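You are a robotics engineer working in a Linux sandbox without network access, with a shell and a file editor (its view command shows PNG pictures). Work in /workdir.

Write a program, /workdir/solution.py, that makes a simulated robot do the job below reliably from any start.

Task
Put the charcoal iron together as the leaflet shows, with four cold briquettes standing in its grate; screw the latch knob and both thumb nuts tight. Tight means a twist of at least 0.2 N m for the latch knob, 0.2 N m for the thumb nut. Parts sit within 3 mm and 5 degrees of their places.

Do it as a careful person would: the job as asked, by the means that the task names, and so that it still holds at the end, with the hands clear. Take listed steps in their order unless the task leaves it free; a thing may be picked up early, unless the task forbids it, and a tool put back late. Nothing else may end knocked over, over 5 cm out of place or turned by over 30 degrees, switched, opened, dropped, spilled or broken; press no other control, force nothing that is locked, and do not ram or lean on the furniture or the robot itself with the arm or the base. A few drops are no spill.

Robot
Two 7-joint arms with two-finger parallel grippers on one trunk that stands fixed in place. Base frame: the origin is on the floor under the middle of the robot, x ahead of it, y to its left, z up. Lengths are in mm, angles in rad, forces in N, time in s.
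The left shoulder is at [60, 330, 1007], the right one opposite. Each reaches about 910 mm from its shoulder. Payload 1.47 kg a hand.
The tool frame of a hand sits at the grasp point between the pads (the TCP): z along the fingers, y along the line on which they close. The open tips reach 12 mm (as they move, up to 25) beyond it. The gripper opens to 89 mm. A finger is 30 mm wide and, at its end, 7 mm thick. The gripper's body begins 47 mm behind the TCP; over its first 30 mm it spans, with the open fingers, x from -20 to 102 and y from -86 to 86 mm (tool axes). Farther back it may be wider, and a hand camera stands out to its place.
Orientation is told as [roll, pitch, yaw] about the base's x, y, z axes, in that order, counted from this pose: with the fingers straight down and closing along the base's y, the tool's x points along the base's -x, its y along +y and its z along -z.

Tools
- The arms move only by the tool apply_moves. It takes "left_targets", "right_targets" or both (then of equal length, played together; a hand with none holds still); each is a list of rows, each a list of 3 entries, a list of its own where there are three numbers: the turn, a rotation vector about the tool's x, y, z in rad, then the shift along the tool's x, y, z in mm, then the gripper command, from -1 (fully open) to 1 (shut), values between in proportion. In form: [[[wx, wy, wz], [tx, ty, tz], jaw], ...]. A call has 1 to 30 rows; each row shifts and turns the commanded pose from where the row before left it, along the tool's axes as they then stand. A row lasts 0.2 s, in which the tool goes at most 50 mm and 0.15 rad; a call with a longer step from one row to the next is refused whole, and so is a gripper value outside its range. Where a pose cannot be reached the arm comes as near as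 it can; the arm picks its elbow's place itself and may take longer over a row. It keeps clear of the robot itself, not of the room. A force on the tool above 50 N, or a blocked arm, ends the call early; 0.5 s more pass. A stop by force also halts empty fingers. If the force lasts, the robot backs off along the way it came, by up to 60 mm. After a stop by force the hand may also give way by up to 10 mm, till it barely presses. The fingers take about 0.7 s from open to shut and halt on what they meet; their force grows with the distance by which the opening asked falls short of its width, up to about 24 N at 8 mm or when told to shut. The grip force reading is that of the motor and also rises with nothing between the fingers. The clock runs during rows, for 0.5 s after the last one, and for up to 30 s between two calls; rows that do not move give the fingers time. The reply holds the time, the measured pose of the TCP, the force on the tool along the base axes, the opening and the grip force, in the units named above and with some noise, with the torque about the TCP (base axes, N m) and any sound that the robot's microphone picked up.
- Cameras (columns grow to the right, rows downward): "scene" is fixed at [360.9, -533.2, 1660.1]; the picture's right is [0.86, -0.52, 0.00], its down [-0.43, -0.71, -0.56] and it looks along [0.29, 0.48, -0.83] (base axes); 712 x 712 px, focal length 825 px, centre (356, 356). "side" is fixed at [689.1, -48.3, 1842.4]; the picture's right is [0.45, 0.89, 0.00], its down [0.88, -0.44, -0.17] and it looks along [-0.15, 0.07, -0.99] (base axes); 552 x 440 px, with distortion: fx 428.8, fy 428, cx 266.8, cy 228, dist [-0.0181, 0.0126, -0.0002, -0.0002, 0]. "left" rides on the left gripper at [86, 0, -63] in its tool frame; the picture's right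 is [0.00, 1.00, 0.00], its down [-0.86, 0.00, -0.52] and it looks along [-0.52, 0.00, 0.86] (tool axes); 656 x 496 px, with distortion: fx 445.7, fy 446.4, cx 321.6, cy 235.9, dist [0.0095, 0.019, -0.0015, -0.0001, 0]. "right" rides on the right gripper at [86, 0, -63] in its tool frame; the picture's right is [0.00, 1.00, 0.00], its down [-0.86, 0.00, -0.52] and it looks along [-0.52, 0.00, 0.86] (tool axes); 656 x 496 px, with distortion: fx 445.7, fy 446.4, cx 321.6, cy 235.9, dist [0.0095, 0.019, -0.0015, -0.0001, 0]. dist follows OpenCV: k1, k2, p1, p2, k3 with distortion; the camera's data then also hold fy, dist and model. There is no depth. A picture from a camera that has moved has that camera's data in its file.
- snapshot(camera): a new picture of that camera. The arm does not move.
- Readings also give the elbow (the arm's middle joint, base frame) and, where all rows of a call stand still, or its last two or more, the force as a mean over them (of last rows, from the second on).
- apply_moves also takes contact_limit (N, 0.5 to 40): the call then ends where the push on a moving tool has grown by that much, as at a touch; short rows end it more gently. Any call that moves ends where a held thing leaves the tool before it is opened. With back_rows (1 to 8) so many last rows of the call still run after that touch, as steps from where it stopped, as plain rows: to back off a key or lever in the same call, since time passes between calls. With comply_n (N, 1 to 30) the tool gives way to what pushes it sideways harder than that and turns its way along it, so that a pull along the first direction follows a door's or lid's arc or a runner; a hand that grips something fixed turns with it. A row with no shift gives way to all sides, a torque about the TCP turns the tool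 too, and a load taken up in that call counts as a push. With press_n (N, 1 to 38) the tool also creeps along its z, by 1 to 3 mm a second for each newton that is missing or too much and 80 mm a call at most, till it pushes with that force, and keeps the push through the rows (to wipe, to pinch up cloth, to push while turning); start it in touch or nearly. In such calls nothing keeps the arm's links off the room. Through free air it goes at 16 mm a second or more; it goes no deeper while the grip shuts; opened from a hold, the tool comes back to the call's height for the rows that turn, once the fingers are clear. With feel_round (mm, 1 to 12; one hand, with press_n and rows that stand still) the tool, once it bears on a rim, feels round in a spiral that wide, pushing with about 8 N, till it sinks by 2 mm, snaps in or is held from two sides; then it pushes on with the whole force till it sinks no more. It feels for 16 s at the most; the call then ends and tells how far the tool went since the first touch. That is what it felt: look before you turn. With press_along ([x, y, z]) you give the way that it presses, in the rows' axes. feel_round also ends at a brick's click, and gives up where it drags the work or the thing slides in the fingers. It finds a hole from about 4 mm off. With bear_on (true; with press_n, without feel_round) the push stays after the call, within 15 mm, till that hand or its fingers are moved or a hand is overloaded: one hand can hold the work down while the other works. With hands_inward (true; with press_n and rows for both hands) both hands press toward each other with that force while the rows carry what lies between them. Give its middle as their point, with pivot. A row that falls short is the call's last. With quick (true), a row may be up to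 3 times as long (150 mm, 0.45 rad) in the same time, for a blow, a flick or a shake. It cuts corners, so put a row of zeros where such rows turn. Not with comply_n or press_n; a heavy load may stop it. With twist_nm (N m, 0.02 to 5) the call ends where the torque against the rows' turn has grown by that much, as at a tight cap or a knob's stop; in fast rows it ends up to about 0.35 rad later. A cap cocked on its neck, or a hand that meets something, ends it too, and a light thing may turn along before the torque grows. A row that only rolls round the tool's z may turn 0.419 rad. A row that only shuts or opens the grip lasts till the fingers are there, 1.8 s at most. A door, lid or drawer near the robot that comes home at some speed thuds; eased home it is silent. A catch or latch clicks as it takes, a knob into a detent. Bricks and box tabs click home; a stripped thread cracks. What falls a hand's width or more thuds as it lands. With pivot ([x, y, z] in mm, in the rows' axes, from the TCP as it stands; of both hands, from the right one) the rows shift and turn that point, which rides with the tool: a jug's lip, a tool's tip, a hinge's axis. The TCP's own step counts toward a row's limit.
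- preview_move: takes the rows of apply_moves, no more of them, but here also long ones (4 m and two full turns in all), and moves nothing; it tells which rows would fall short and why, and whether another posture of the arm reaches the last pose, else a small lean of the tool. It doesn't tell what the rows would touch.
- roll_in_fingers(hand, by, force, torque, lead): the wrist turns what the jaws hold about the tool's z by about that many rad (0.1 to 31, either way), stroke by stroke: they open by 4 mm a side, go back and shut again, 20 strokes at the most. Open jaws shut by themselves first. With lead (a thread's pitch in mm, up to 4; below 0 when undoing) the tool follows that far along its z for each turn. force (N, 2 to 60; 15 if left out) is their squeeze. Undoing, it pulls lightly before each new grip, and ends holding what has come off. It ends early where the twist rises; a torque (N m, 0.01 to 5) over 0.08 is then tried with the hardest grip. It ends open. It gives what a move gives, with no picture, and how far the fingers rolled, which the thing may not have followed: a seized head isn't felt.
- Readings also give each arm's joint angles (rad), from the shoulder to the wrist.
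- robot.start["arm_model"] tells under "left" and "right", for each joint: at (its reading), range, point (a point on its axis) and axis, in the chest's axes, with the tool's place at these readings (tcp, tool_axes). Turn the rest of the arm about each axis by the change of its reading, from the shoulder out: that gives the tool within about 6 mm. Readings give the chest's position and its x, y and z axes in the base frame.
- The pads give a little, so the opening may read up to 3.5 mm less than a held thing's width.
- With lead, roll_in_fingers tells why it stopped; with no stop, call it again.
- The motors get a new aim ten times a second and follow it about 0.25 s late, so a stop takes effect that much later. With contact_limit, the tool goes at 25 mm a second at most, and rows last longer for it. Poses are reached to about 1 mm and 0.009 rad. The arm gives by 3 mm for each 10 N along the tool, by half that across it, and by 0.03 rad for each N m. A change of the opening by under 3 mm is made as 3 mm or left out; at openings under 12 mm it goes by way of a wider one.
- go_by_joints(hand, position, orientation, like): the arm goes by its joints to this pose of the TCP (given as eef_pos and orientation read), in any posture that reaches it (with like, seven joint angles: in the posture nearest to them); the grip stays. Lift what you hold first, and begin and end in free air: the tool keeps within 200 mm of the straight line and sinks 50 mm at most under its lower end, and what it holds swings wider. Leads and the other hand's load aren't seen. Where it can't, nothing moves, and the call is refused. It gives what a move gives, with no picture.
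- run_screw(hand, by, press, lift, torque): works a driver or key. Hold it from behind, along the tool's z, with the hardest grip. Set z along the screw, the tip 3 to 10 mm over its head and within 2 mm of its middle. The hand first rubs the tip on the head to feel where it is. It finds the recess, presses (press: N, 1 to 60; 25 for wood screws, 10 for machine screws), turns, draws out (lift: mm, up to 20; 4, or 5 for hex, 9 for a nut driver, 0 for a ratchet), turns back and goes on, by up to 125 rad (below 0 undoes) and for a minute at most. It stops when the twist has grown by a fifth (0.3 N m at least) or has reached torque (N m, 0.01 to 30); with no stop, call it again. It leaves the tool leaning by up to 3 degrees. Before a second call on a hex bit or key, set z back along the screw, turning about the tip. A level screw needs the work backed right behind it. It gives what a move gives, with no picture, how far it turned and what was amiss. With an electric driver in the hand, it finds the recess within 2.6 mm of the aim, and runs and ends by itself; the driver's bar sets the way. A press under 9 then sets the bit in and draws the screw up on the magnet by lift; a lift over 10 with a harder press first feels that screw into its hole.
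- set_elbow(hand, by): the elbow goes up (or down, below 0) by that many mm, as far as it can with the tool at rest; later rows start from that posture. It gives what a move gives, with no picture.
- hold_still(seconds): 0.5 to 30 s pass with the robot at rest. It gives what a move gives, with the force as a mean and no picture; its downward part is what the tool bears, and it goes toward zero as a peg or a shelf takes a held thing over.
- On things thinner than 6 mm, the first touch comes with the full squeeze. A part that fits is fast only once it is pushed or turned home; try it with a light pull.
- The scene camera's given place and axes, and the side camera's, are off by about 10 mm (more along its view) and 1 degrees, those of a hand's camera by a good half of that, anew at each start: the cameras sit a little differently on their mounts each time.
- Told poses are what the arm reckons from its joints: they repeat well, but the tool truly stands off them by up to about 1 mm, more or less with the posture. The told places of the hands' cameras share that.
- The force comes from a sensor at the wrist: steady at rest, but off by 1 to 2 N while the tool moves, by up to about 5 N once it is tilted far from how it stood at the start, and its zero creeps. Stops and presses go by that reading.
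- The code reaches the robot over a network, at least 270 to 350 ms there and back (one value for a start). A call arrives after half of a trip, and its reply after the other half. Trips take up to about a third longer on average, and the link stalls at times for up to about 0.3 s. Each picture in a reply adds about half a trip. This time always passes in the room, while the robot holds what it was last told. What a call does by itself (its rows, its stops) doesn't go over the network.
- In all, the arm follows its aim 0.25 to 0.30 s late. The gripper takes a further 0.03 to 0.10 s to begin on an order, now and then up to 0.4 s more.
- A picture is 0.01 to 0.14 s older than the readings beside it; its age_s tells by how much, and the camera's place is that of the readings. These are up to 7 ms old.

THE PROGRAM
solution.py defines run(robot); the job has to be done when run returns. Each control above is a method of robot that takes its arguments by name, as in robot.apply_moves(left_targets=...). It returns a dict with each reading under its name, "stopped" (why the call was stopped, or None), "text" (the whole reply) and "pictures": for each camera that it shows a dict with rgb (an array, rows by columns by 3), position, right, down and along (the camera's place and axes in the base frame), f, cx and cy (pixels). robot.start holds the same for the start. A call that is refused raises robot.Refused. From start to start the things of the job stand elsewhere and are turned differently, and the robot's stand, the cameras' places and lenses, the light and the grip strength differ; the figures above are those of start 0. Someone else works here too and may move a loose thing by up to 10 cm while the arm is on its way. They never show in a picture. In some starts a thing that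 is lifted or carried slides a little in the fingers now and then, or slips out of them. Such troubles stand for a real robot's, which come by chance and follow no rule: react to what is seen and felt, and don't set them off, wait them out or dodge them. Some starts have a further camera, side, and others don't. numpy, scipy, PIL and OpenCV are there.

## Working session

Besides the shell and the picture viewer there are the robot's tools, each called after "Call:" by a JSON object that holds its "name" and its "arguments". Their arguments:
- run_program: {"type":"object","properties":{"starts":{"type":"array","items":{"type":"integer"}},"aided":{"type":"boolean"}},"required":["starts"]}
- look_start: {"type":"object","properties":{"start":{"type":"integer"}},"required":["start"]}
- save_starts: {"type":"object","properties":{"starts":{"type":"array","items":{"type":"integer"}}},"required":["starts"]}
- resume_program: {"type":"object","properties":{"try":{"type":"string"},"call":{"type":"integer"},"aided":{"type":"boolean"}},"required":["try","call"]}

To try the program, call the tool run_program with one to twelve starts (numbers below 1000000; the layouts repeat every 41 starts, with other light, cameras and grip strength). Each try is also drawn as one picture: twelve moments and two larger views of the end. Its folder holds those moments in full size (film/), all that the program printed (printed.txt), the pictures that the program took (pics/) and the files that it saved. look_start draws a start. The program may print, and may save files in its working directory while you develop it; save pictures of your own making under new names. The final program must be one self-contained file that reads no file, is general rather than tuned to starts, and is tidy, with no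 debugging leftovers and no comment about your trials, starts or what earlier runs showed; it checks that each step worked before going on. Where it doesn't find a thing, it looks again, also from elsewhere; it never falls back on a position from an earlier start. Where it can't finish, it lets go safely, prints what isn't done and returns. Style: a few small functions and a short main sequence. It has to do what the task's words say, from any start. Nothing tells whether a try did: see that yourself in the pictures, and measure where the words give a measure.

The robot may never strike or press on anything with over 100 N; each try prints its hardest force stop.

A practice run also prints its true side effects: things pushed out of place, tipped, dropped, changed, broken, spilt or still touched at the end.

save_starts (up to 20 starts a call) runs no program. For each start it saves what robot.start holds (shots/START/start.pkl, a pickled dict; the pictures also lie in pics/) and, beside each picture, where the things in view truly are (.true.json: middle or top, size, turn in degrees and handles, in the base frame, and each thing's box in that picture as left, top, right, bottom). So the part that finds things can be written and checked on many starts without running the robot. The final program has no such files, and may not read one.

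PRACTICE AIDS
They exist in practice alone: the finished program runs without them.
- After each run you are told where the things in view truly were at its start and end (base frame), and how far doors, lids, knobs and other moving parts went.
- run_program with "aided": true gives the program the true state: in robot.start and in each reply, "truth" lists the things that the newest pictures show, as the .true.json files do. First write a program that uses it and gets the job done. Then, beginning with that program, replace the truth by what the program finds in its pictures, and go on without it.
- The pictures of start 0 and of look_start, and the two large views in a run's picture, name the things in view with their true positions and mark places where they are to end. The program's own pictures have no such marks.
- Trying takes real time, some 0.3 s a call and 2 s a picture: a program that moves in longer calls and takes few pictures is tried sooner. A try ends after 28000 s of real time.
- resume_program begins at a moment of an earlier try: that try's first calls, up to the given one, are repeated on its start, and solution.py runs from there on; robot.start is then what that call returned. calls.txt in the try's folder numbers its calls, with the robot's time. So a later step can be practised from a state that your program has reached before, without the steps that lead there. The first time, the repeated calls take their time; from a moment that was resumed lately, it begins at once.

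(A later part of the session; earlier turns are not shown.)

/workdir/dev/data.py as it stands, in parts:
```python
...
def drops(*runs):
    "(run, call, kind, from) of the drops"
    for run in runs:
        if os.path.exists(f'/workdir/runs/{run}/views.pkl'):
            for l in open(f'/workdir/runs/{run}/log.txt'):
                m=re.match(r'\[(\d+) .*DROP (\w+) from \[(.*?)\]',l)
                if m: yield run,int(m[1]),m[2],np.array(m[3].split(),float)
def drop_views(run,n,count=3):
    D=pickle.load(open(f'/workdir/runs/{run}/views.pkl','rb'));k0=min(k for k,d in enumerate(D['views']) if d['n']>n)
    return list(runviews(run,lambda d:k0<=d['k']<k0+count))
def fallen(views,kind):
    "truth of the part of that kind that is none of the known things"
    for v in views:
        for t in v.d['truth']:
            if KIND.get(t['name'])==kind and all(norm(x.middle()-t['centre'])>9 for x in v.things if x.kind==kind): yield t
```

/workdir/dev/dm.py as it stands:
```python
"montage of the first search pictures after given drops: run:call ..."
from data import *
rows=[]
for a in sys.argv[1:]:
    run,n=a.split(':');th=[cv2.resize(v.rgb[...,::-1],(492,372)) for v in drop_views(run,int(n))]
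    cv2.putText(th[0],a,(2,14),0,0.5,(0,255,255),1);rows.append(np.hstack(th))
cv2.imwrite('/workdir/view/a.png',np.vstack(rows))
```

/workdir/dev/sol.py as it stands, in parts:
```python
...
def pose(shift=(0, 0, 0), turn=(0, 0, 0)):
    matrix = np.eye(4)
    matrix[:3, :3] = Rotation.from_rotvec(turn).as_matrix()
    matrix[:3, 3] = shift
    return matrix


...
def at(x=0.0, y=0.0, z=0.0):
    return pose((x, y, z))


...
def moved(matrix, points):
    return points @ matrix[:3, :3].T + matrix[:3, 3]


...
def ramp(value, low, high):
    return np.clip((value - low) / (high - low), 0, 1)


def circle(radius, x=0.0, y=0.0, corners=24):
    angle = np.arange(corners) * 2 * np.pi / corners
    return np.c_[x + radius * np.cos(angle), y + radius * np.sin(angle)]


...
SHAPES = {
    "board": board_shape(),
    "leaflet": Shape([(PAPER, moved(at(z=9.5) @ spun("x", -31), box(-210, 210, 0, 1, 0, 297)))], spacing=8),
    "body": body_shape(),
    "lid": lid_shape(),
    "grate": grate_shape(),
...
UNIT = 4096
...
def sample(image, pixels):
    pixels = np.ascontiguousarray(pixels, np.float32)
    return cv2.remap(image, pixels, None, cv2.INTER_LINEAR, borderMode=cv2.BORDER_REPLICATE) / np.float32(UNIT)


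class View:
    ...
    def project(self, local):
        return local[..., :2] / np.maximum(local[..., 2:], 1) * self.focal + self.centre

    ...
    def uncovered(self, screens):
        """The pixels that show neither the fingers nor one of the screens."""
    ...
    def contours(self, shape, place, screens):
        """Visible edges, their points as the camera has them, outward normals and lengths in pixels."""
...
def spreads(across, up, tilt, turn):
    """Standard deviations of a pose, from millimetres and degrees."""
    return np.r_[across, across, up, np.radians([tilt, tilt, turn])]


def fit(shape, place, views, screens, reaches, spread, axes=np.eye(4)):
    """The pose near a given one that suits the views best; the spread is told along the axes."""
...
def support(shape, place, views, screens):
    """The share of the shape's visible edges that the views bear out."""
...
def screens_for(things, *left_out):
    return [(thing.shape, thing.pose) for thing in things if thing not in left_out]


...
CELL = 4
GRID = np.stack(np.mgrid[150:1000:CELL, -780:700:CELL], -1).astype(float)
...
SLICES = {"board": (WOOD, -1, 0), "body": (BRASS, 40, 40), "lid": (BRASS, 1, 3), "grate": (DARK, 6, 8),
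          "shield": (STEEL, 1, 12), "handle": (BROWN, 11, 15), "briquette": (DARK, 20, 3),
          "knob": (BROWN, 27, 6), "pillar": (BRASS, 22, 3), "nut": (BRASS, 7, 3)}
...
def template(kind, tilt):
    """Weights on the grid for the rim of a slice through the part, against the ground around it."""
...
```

```bash
cd /workdir/dev; python3 f1.py shield lid | awk '/^029/{n=0} n++<8'; python3 dm.py 029_start69:1228 029_start48:1313 029_start56:1643
```

```text
029_start48 531 lid ([364.0, -210.0, 801.0], 0, -97.0) 3.7s
   0.58 [ 367. -209.  799.] 2 -96 -> q0.61 [ 364. -210.  801.] 0 -97
   0.55 [ 375. -221.  784.] 15 -97 -> q0.39 [ 369. -217.  780.] 12 -98
   0.54 [ 356. -220.  784.] 12 -97 -> q0.42 [ 360. -214.  790.] 8 -97
   0.54 [ 362. -195.  810.] 13 -96 -> q0.54 [ 364. -208.  799.] 3 -97
   0.54 [ 366. -195.  786.] 14 -97 -> q0.46 [ 364. -203.  784.] 11 -97
   0.52 [ 365. -213.  766.] 3 -96 -> q0.32 [ 364. -210.  777.] 2 -98
   0.52 [ 369. -209.  745.] 8 -98 -> q0.27 [ 366. -203.  741.] 8 -100
029_start48 1313 shield ([467.0, -237.0, 759.0], 13, -80.0) 2.3s
   0.63 [ 467. -237.  758.] 18 100 -> q0.84 [ 467. -237.  759.] 12 100
   0.63 [ 467. -237.  757.] 18 -80 -> q0.84 [ 467. -237.  759.] 12 -80
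   0.60 [ 468. -239.  757.] 5 101 -> q0.84 [ 467. -237.  759.] 12 100
   0.59 [ 469. -239.  757.] 7 -79 -> q0.84 [ 467. -237.  759.] 12 -80
   0.58 [ 469. -235.  758.] 13 100 -> q0.84 [ 467. -237.  759.] 12 100
   0.58 [ 469. -234.  759.] 17 -80 -> q0.84 [ 467. -237.  759.] 12 -80
029_start56 1485 lid ([478.0, -184.0, 801.0], 0, -92.0) 3.9s
   0.55 [ 478. -189.  800.] 3 -92 -> q0.57 [ 478. -185.  800.] 0 -92
   0.52 [ 489. -173.  801.] 12 -91 -> q0.46 [ 485. -181.  797.] 9 -92
   0.51 [ 478. -172.  814.] 10 -90 -> q0.57 [ 478. -185.  800.] 0 -92
   0.50 [ 491. -197.  794.] 15 -92 -> q0.42 [ 485. -189.  789.] 11 -93
   0.48 [ 478. -194.  780.] 10 -93 -> q0.46 [ 479. -188.  794.] 4 -92
   0.47 [ 481. -158.  792.] 18 -89 -> q0.30 [ 478. -171.  776.] 17 -89
029_start56 1643 shield ([648.0, 35.0, 753.0], 0, 77.0) 2.3s
   0.41 [370.  -4. 709.] 43 -91 -> q0.10 [368.  -8. 721.] 39 -85
   0.40 [391. 168. 774.] 68 -90 -> q0.14 [389. 168. 769.] 68 -90
   0.40 [393. 161. 780.] 71 83 -> q0.18 [388. 168. 770.] 67 89
   0.39 [393. 160. 781.] 65 -97 -> q0.37 [389. 169. 774.] 69 -90
   0.39 [371.  -9. 718.] 45 91 -> q0.16 [371. -12. 725.] 40 93
   0.39 [395. 173. 777.] 83 88 -> q0.13 [393. 167. 764.] 79 88
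   0.38 [373.  -6. 718.] 56 -92 -> q0.11 [366.  -4. 716.] 51 -83
029_start61 1315 lid ([441.0, -343.0, 801.0], 0, -89.0) 3.5s
   0.61 [ 442. -344.  801.] 1 -89 -> q0.60 [ 441. -343.  801.] 0 -89
   0.57 [ 434. -329.  808.] 13 -89 -> q0.53 [ 441. -341.  801.] 3 -89
   0.56 [ 450. -331.  793.] 15 -89 -> q0.47 [ 446. -337.  789.] 12 -89
   0.56 [ 452. -350.  813.] 13 -88 -> q0.56 [ 443. -344.  801.] 2 -89
   0.56 [ 435. -356.  784.] 12 -89 -> q0.45 [ 439. -348.  790.] 7 -89
   0.54 [ 447. -324.  817.] 16 -90 -> q0.52 [ 443. -341.  802.] 4 -89
029_start69 1079 lid ([536.0, -138.0, 801.0], 0, -44.0) 3.8s
   0.58 [ 535. -141.  801.] 2 -44 -> q0.60 [ 536. -139.  800.] 0 -44
   0.55 [ 540. -125.  797.] 12 -44 -> q0.44 [ 541. -133.  794.] 10 -44
   0.55 [ 550. -148.  787.] 14 -45 -> q0.35 [ 543. -142.  783.] 11 -45
   0.54 [ 541. -161.  807.] 15 -45 -> q0.31 [ 542. -160.  802.] 14 -47
   0.52 [ 565. -134.  795.] 26 -48 -> q0.25 [ 557. -135.  787.] 22 -47
   0.51 [ 553. -165.  783.] 21 -47 -> q0.24 [ 552. -163.  774.] 24 -48
   0.51 [ 524. -120.  808.] 10 -41 -> q0.33 [ 529. -125.  802.] 8 -42
029_start69 1228 shield ([650.0, -62.0, 835.0], 160, -3.0) 2.3s
   0.44 [422.  32. 688.] 55 91 -> q0.13 [429.  24. 696.] 55 94
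   0.44 [421.  34. 686.] 59 -87 -> q0.16 [420.  37. 689.] 52 -86
   0.43 [422.  32. 694.] 51 -90 -> q0.11 [426.  30. 698.] 38 -82
   0.42 [421.  31. 705.] 59 -90 -> q0.11 [421.  23. 706.] 54 -98
   0.42 [423.  37. 702.] 51 92 -> q0.45 [414.  49. 714.] 39 102
   0.42 [422.  28. 685.] 50 90 -> q0.14 [430.  33. 679.] 50 90
   0.41 [421.  40. 712.] 60 -89 -> q0.13 [423.  46. 716.] 50 -86
```

View /workdir/view/a.png

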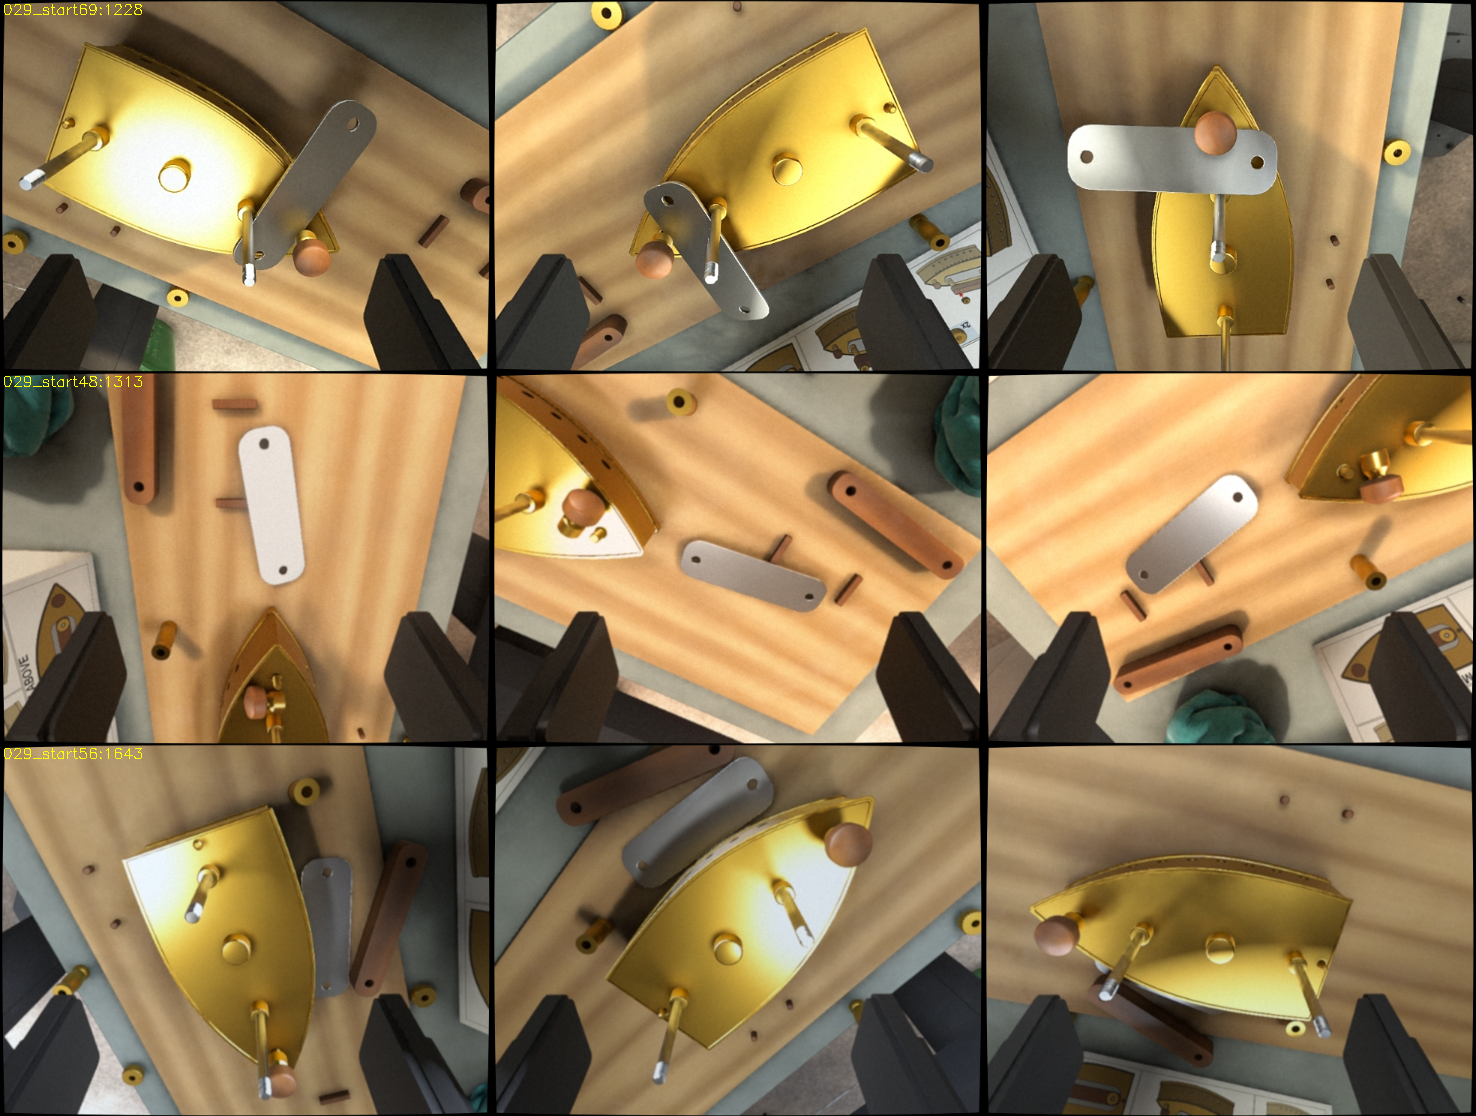

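```bash
cd /workdir/dev; cat > f2.py <<'E'
"prototype: fallen long parts, with edges"
from data import *
import time,sol
def fresh_edges(view,screens):
    c=view.contrast.astype(np.float32)/UNIT
    g=np.sqrt((cv2.Sobel(c,-1,1,0)**2+cv2.Sobel(c,-1,0,1)**2).sum(2))/4
    e=ramp(g,0.02,0.1)
    for shape,place in screens:
        for px in view.project(view.contours(shape,place,screens)[1]): cv2.circle(e,px.astype(int),4,0.,-1)
    return (UNIT*cv2.GaussianBlur(cv2.dilate(e,np.ones((3,3))),(0,0),2)).astype(np.int16)
def volume_of(views,maps,masks,level):
    out=[]
    for k in range(45):
        points = np.dstack([GRID, np.full(GRID.shape[:2], level+CELL*k)])
        total, count = np.full(GRID.shape[:2], 0.1), 1.5
        for view,m,mask in zip(views,maps,masks):
            pixels = view.project(moved(inv(view.pose), points))
            shown = sample(mask, pixels)
            total, count = total + shown * sample(m, pixels), count + shown
        out.append(total/count)
    return np.dstack(out).astype(np.float32)
def fallen_places(kind, views, level, screens, allscreens,count=10,wc=1,we=1):
    (material, height, _), random, weights = SLICES[kind], np.random.default_rng(0), template(kind, 0)
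    masks=[v.uncovered(screens) for v in views]
    volume = volume_of(views,[v.materials[material] for v in views],masks,level)
    edges = volume_of(views,[fresh_edges(v,allscreens) for v in views],masks,level)
    volume[...,0]=0;edges[...,0]=0
    e=SHAPES[kind].edges;rim=e['point'][(e['faces'][:,:,2].max(1)>0.7)];rim=(rim[::len(rim)//120+1]-(0,0,height))/CELL
    corner, cells = np.r_[GRID[0, 0], level], np.argwhere(weights)[::5]
    points, weights = np.c_[cells - len(weights) // 2, 0 * cells[:, 0]], 5*weights[tuple(cells.T)]
    def look(vol,points,middles,turns):
        cells = (points @ turns.as_matrix().transpose(0, 2, 1) + middles[:, None]).astype(int)
        return vol.take(np.ravel_multi_index(cells.T, vol.shape, mode="clip").T)
    def merit(middles, turns):
        return wc*look(volume,points,middles,turns)@weights+we*look(edges,rim,middles,turns).mean(1)
    from scipy.ndimage import uniform_filter
    odds = uniform_filter(edges,(15,15,5)).ravel().astype(float) ** 4
    middles = np.c_[np.unravel_index(random.choice(volume.size, 30000, p=odds / odds.sum()), volume.shape)] + 0.5
    turns = Rotation.from_euler("ZYX", random.uniform(-1, 1, (30000, 3)) * (np.pi, 0.6, 0.6))
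    merits = merit(middles, turns)
    for keep, jitter in ((10000,3),(5000,3),(3000, 2),(2000, 1.5),(1000, 1), (1000, 0.5)):
        best = np.argsort(-merits)[:keep]
        middles, turns, merits = middles[best], turns[best], merits[best]
        for _ in range(15):
            m = middles + jitter * random.normal(0, 1, (keep, 3))*0.6
            t = turns * Rotation.from_rotvec(jitter * random.normal(0, (0.07, 0.05, 0.03), (keep, 3)))
            tried = merit(m, t)
            better = tried > merits
            middles[better], merits[better] = m[better], tried[better]
            turns[better] = t[better]
    places = []
    for k in np.argsort(-merits):
        place = pose(corner + CELL * (middles[k] - 0.5), turns[k].as_rotvec()) @ at(z=-height)
        if all(norm((place - other)[:3,3]) > 20 for _,other in places):
            places.append((merits[k],place))
    return places[:count]
if __name__=='__main__':
  wc,we=map(float,sys.argv[1:3])
  for run,n,kind,p in drops(*sorted(os.path.basename(x) for x in glob.glob('/workdir/runs/029_*'))):
    if kind not in sys.argv[1:]: continue
    V=drop_views(run,n);th=V[0].things;T=next(fallen(V,kind),None);t0=time.time();table=th[0].pose[2,3]-12
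    P=fallen_places(kind,V,table,[],screens_for(th),10,wc,we);t1=time.time()
    print(run,n,kind,T and (T['centre'],T['tilt'],T['yaw']),f'{t1-t0:.1f}s');sh=SHAPES[kind];sc=screens_for(th);o=[]
    for m,x in P:
        y=fit(sh,x,V,sc,(20,16,12,9,7,5,4,3,3),spreads(15,15,20,15))
        o.append(f"{m:.2f}/q{support(sh,y,V,sc):.2f}/{norm(moved(y,sh.middle)-T['centre']):.0f}")
    print('    ',*o)
E
(python3 f2.py 1 1 shield grate lid > /tmp/a.txt & python3 f2.py 0 1 shield grate lid > /tmp/b.txt; wait); cat /tmp/a.txt; echo; cat /tmp/b.txt
```

```text
029_start46 111 grate ([594.0, 175.0, 793.0], 23, -121.0) 7.3s
     1.05/q0.64/1 0.90/q0.20/15 0.85/q0.46/2 0.78/q0.18/36 0.76/q0.16/49 0.75/q0.20/37 0.75/q0.19/20 0.74/q0.15/47 0.74/q0.15/52 0.71/q0.15/34
029_start48 109 grate ([340.0, 56.0, 787.0], 0, -96.0) 6.5s
     1.07/q0.60/1 0.86/q0.22/25 0.85/q0.20/3 0.81/q0.25/16 0.81/q0.18/31 0.80/q0.20/23 0.79/q0.17/27 0.76/q0.20/59 0.75/q0.17/13 0.75/q0.15/40
029_start48 531 lid ([364.0, -210.0, 801.0], 0, -97.0) 8.3s
     1.16/q0.61/1 0.91/q0.51/5 0.81/q0.29/18 0.76/q0.14/28 0.76/q0.20/74 0.75/q0.19/45 0.74/q0.15/48 0.73/q0.11/58 0.73/q0.13/74 0.72/q0.21/61
029_start48 1313 shield ([467.0, -237.0, 759.0], 13, -80.0) 5.9s
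     1.22/q0.84/1 0.88/q0.84/1 0.86/q0.50/18 0.83/q0.75/1 0.77/q0.51/11 0.71/q0.45/26 0.68/q0.50/193 0.68/q0.37/174 0.67/q0.17/34 0.67/q0.27/46
029_start53 108 grate ([474.0, 99.0, 815.0], 28, -77.0) 6.8s
     1.04/q0.60/1 0.82/q0.18/16 0.79/q0.22/15 0.73/q0.14/31 0.72/q0.16/43 0.72/q0.21/38 0.70/q0.15/23 0.70/q0.15/26 0.68/q0.11/195 0.68/q0.15/33
029_start56 113 grate ([440.0, 83.0, 784.0], 9, -75.0) 7.1s
     0.95/q0.62/1 0.75/q0.54/2 0.74/q0.15/16 0.71/q0.14/47 0.70/q0.11/24 0.67/q0.13/51 0.66/q0.14/25 0.65/q0.13/68 0.65/q0.09/9 0.64/q0.16/27
029_start56 1485 lid ([478.0, -184.0, 801.0], 0, -92.0) 8.2s
     1.12/q0.57/1 0.86/q0.30/11 0.70/q0.31/21 0.70/q0.20/29 0.69/q0.23/61 0.67/q0.13/38 0.65/q0.15/69 0.64/q0.09/66 0.63/q0.13/48 0.63/q0.12/69
029_start56 1643 shield ([648.0, 35.0, 753.0], 0, 77.0) 5.7s
     0.72/q0.56/298 0.66/q0.20/14 0.64/q0.73/1 0.60/q0.62/277 0.58/q0.14/291 0.58/q0.14/35 0.56/q0.17/60 0.55/q0.21/252 0.55/q0.58/292 0.55/q0.48/278
029_start59 111 grate ([518.0, 15.0, 829.0], 29, -85.0) 6.7s
     0.93/q0.63/1 0.80/q0.33/13 0.78/q0.29/17 0.76/q0.33/39 0.74/q0.16/58 0.74/q0.20/37 0.73/q0.20/46 0.72/q0.18/16 0.72/q0.15/78 0.72/q0.18/23
029_start61 111 grate ([539.0, 91.0, 775.0], 0, -178.0) 6.5s
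     1.07/q0.65/2 0.83/q0.43/6 0.76/q0.14/27 0.74/q0.17/37 0.74/q0.16/31 0.73/q0.19/68 0.73/q0.25/19 0.71/q0.16/60 0.70/q0.18/17 0.69/q0.15/42
029_start61 1315 lid ([441.0, -343.0, 801.0], 0, -89.0) 8.3s
     1.19/q0.60/0 0.87/q0.53/3 0.80/q0.59/1 0.75/q0.15/71 0.71/q0.23/36 0.70/q0.12/61 0.69/q0.15/62 0.69/q0.14/47 0.69/q0.23/38 0.68/q0.09/65
029_start69 106 grate ([588.0, 225.0, 775.0], 0, -47.0) 7.1s
     0.99/q0.68/1 0.80/q0.21/10 0.80/q0.66/2 0.78/q0.16/8 0.73/q0.16/33 0.72/q0.13/43 0.72/q0.14/31 0.71/q0.18/35 0.69/q0.12/47 0.69/q0.12/31
029_start69 1079 lid ([536.0, -138.0, 801.0], 0, -44.0) 8.5s
     1.13/q0.60/1 0.83/q0.59/0 0.80/q0.20/67 0.75/q0.21/34 0.74/q0.15/74 0.74/q0.23/44 0.72/q0.12/57 0.71/q0.22/74 0.70/q0.23/31 0.69/q0.20/60
029_start69 1228 shield ([650.0, -62.0, 835.0], 160, -3.0) 5.7s
     0.78/q0.64/0 0.63/q0.73/247 0.61/q0.29/230 0.60/q0.51/249 0.60/q0.21/284 0.60/q0.70/245 0.59/q0.26/18 0.58/q0.17/244 0.58/q0.40/196 0.58/q0.22/163
029_start70 110 grate ([569.0, 100.0, 812.0], 26, -88.0) 7.1s
     0.91/q0.58/2 0.69/q0.19/16 0.68/q0.12/27 0.67/q0.09/184 0.65/q0.11/196 0.64/q0.10/31 0.63/q0.11/51 0.63/q0.13/58 0.61/q0.15/31 0.61/q0.11/42

029_start46 111 grate ([594.0, 175.0, 793.0], 23, -121.0) 6.9s
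     0.47/q0.64/1 0.38/q0.14/56 0.37/q0.16/38 0.36/q0.29/38 0.36/q0.16/51 0.36/q0.16/263 0.35/q0.17/35 0.35/q0.20/28 0.35/q0.16/54 0.35/q0.29/46
029_start48 109 grate ([340.0, 56.0, 787.0], 0, -96.0) 7.2s
     0.47/q0.60/1 0.42/q0.19/183 0.41/q0.16/177 0.41/q0.22/141 0.41/q0.21/124 0.40/q0.18/177 0.40/q0.18/51 0.40/q0.18/164 0.40/q0.17/179 0.40/q0.25/128
029_start48 531 lid ([364.0, -210.0, 801.0], 0, -97.0) 8.8s
     0.60/q0.61/1 0.40/q0.50/5 0.38/q0.18/72 0.35/q0.24/30 0.34/q0.14/87 0.34/q0.14/59 0.34/q0.19/52 0.34/q0.20/21 0.33/q0.26/84 0.33/q0.13/63
029_start48 1313 shield ([467.0, -237.0, 759.0], 13, -80.0) 5.2s
     0.57/q0.84/1 0.49/q0.21/203 0.48/q0.17/208 0.46/q0.23/200 0.45/q0.15/205 0.44/q0.18/218 0.43/q0.17/179 0.42/q0.17/210 0.42/q0.24/223 0.42/q0.17/184
029_start53 108 grate ([474.0, 99.0, 815.0], 28, -77.0) 7.1s
     0.45/q0.60/1 0.38/q0.17/244 0.37/q0.13/258 0.37/q0.20/255 0.36/q0.21/228 0.36/q0.16/211 0.35/q0.15/218 0.35/q0.16/242 0.34/q0.22/27 0.34/q0.19/274
029_start56 113 grate ([440.0, 83.0, 784.0], 9, -75.0) 7.1s
     0.40/q0.62/1 0.34/q0.12/123 0.33/q0.14/117 0.32/q0.21/361 0.32/q0.13/368 0.32/q0.14/185 0.31/q0.30/330 0.31/q0.20/56 0.31/q0.15/348 0.31/q0.18/47
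029_start56 1485 lid ([478.0, -184.0, 801.0], 0, -92.0) 9.0s
     0.55/q0.57/1 0.35/q0.26/18 0.34/q0.14/63 0.31/q0.13/92 0.30/q0.16/30 0.30/q0.13/79 0.29/q0.21/28 0.29/q0.09/84 0.28/q0.09/40 0.28/q0.10/90
029_start56 1643 shield ([648.0, 35.0, 753.0], 0, 77.0) 5.9s
     0.43/q0.28/131 0.42/q0.24/167 0.41/q0.27/134 0.40/q0.27/134 0.40/q0.23/154 0.39/q0.24/126 0.38/q0.16/131 0.37/q0.21/130 0.37/q0.25/145 0.37/q0.24/43
029_start59 111 grate ([518.0, 15.0, 829.0], 29, -85.0) 7.0s
     0.44/q0.62/1 0.37/q0.18/110 0.37/q0.18/233 0.37/q0.17/88 0.36/q0.18/53 0.36/q0.16/231 0.36/q0.17/60 0.36/q0.21/63 0.35/q0.17/79 0.35/q0.17/90
029_start61 111 grate ([539.0, 91.0, 775.0], 0, -178.0) 7.0s
     0.48/q0.65/2 0.38/q0.23/48 0.38/q0.14/51 0.36/q0.21/222 0.36/q0.19/219 0.36/q0.14/103 0.36/q0.14/51 0.35/q0.17/36 0.35/q0.15/66 0.35/q0.19/215
029_start61 1315 lid ([441.0, -343.0, 801.0], 0, -89.0) 8.8s
     0.53/q0.60/0 0.35/q0.42/9 0.34/q0.17/73 0.31/q0.15/66 0.31/q0.24/29 0.29/q0.17/26 0.29/q0.12/60 0.28/q0.10/60 0.28/q0.09/95 0.28/q0.21/41
029_start69 106 grate ([588.0, 225.0, 775.0], 0, -47.0) 6.9s
     0.41/q0.68/1 0.37/q0.19/290 0.37/q0.20/296 0.37/q0.19/316 0.37/q0.17/325 0.37/q0.20/293 0.36/q0.21/316 0.36/q0.20/306 0.36/q0.20/315 0.36/q0.23/302
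029_start69 1079 lid ([536.0, -138.0, 801.0], 0, -44.0) 8.9s
     0.56/q0.60/1 0.37/q0.22/71 0.35/q0.24/26 0.35/q0.20/61 0.35/q0.21/27 0.33/q0.24/92 0.33/q0.11/94 0.33/q0.14/74 0.32/q0.15/65 0.31/q0.16/59
029_start69 1228 shield ([650.0, -62.0, 835.0], 160, -3.0) 5.8s
     0.50/q0.64/0 0.45/q0.25/38 0.45/q0.28/23 0.44/q0.42/58 0.44/q0.23/27 0.43/q0.22/27 0.42/q0.35/52 0.41/q0.19/32 0.41/q0.17/22 0.40/q0.38/54
029_start70 110 grate ([569.0, 100.0, 812.0], 26, -88.0) 6.8s
     0.38/q0.18/349 0.38/q0.18/322 0.37/q0.19/291 0.36/q0.17/332 0.36/q0.20/278 0.36/q0.21/328 0.36/q0.19/325 0.36/q0.17/361 0.35/q0.32/319 0.35/q0.18/309
```

```bash
cd /workdir; wc -l dev/src/*.py; ls dev
```

```text
  171 dev/src/1_geometry.py
  164 dev/src/2_models.py
  204 dev/src/3_vision.py
  142 dev/src/4_finding.py
  235 dev/src/5_arm.py
  152 dev/src/6_planning.py
  183 dev/src/7_bench.py
  347 dev/src/8_steps.py
 1598 total
__pycache__
base.py
build.py
c1.py
d1.py
d2.py
d3.py
d4.py
d5.py
d6.py
data.py
dm.py
dr.py
drop.py
ex.py
f1.py
f2.py
fix0.pkl
h1.py
h2.py
h3.py
h4.py
h5.py
h6.py
k1.py
kin.py
lg
lo.py
load0.py
mc.py
mont.py
o0.py
o0b.py
o1.py
o2.py
p1.py
p2.py
p3.py
par.py
par0.pkl
q.py
qs.py
rep.py
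s1.py
s2.py
sol.py
sol_020.py
sol_026.py
sol_027.py
sol_028.py
sol_029.py
src
t1.py
truth.py
tune.py
tune2.py
tv.py
tw.py
vis0.py
wrap.py
wrapper_solution.py
```

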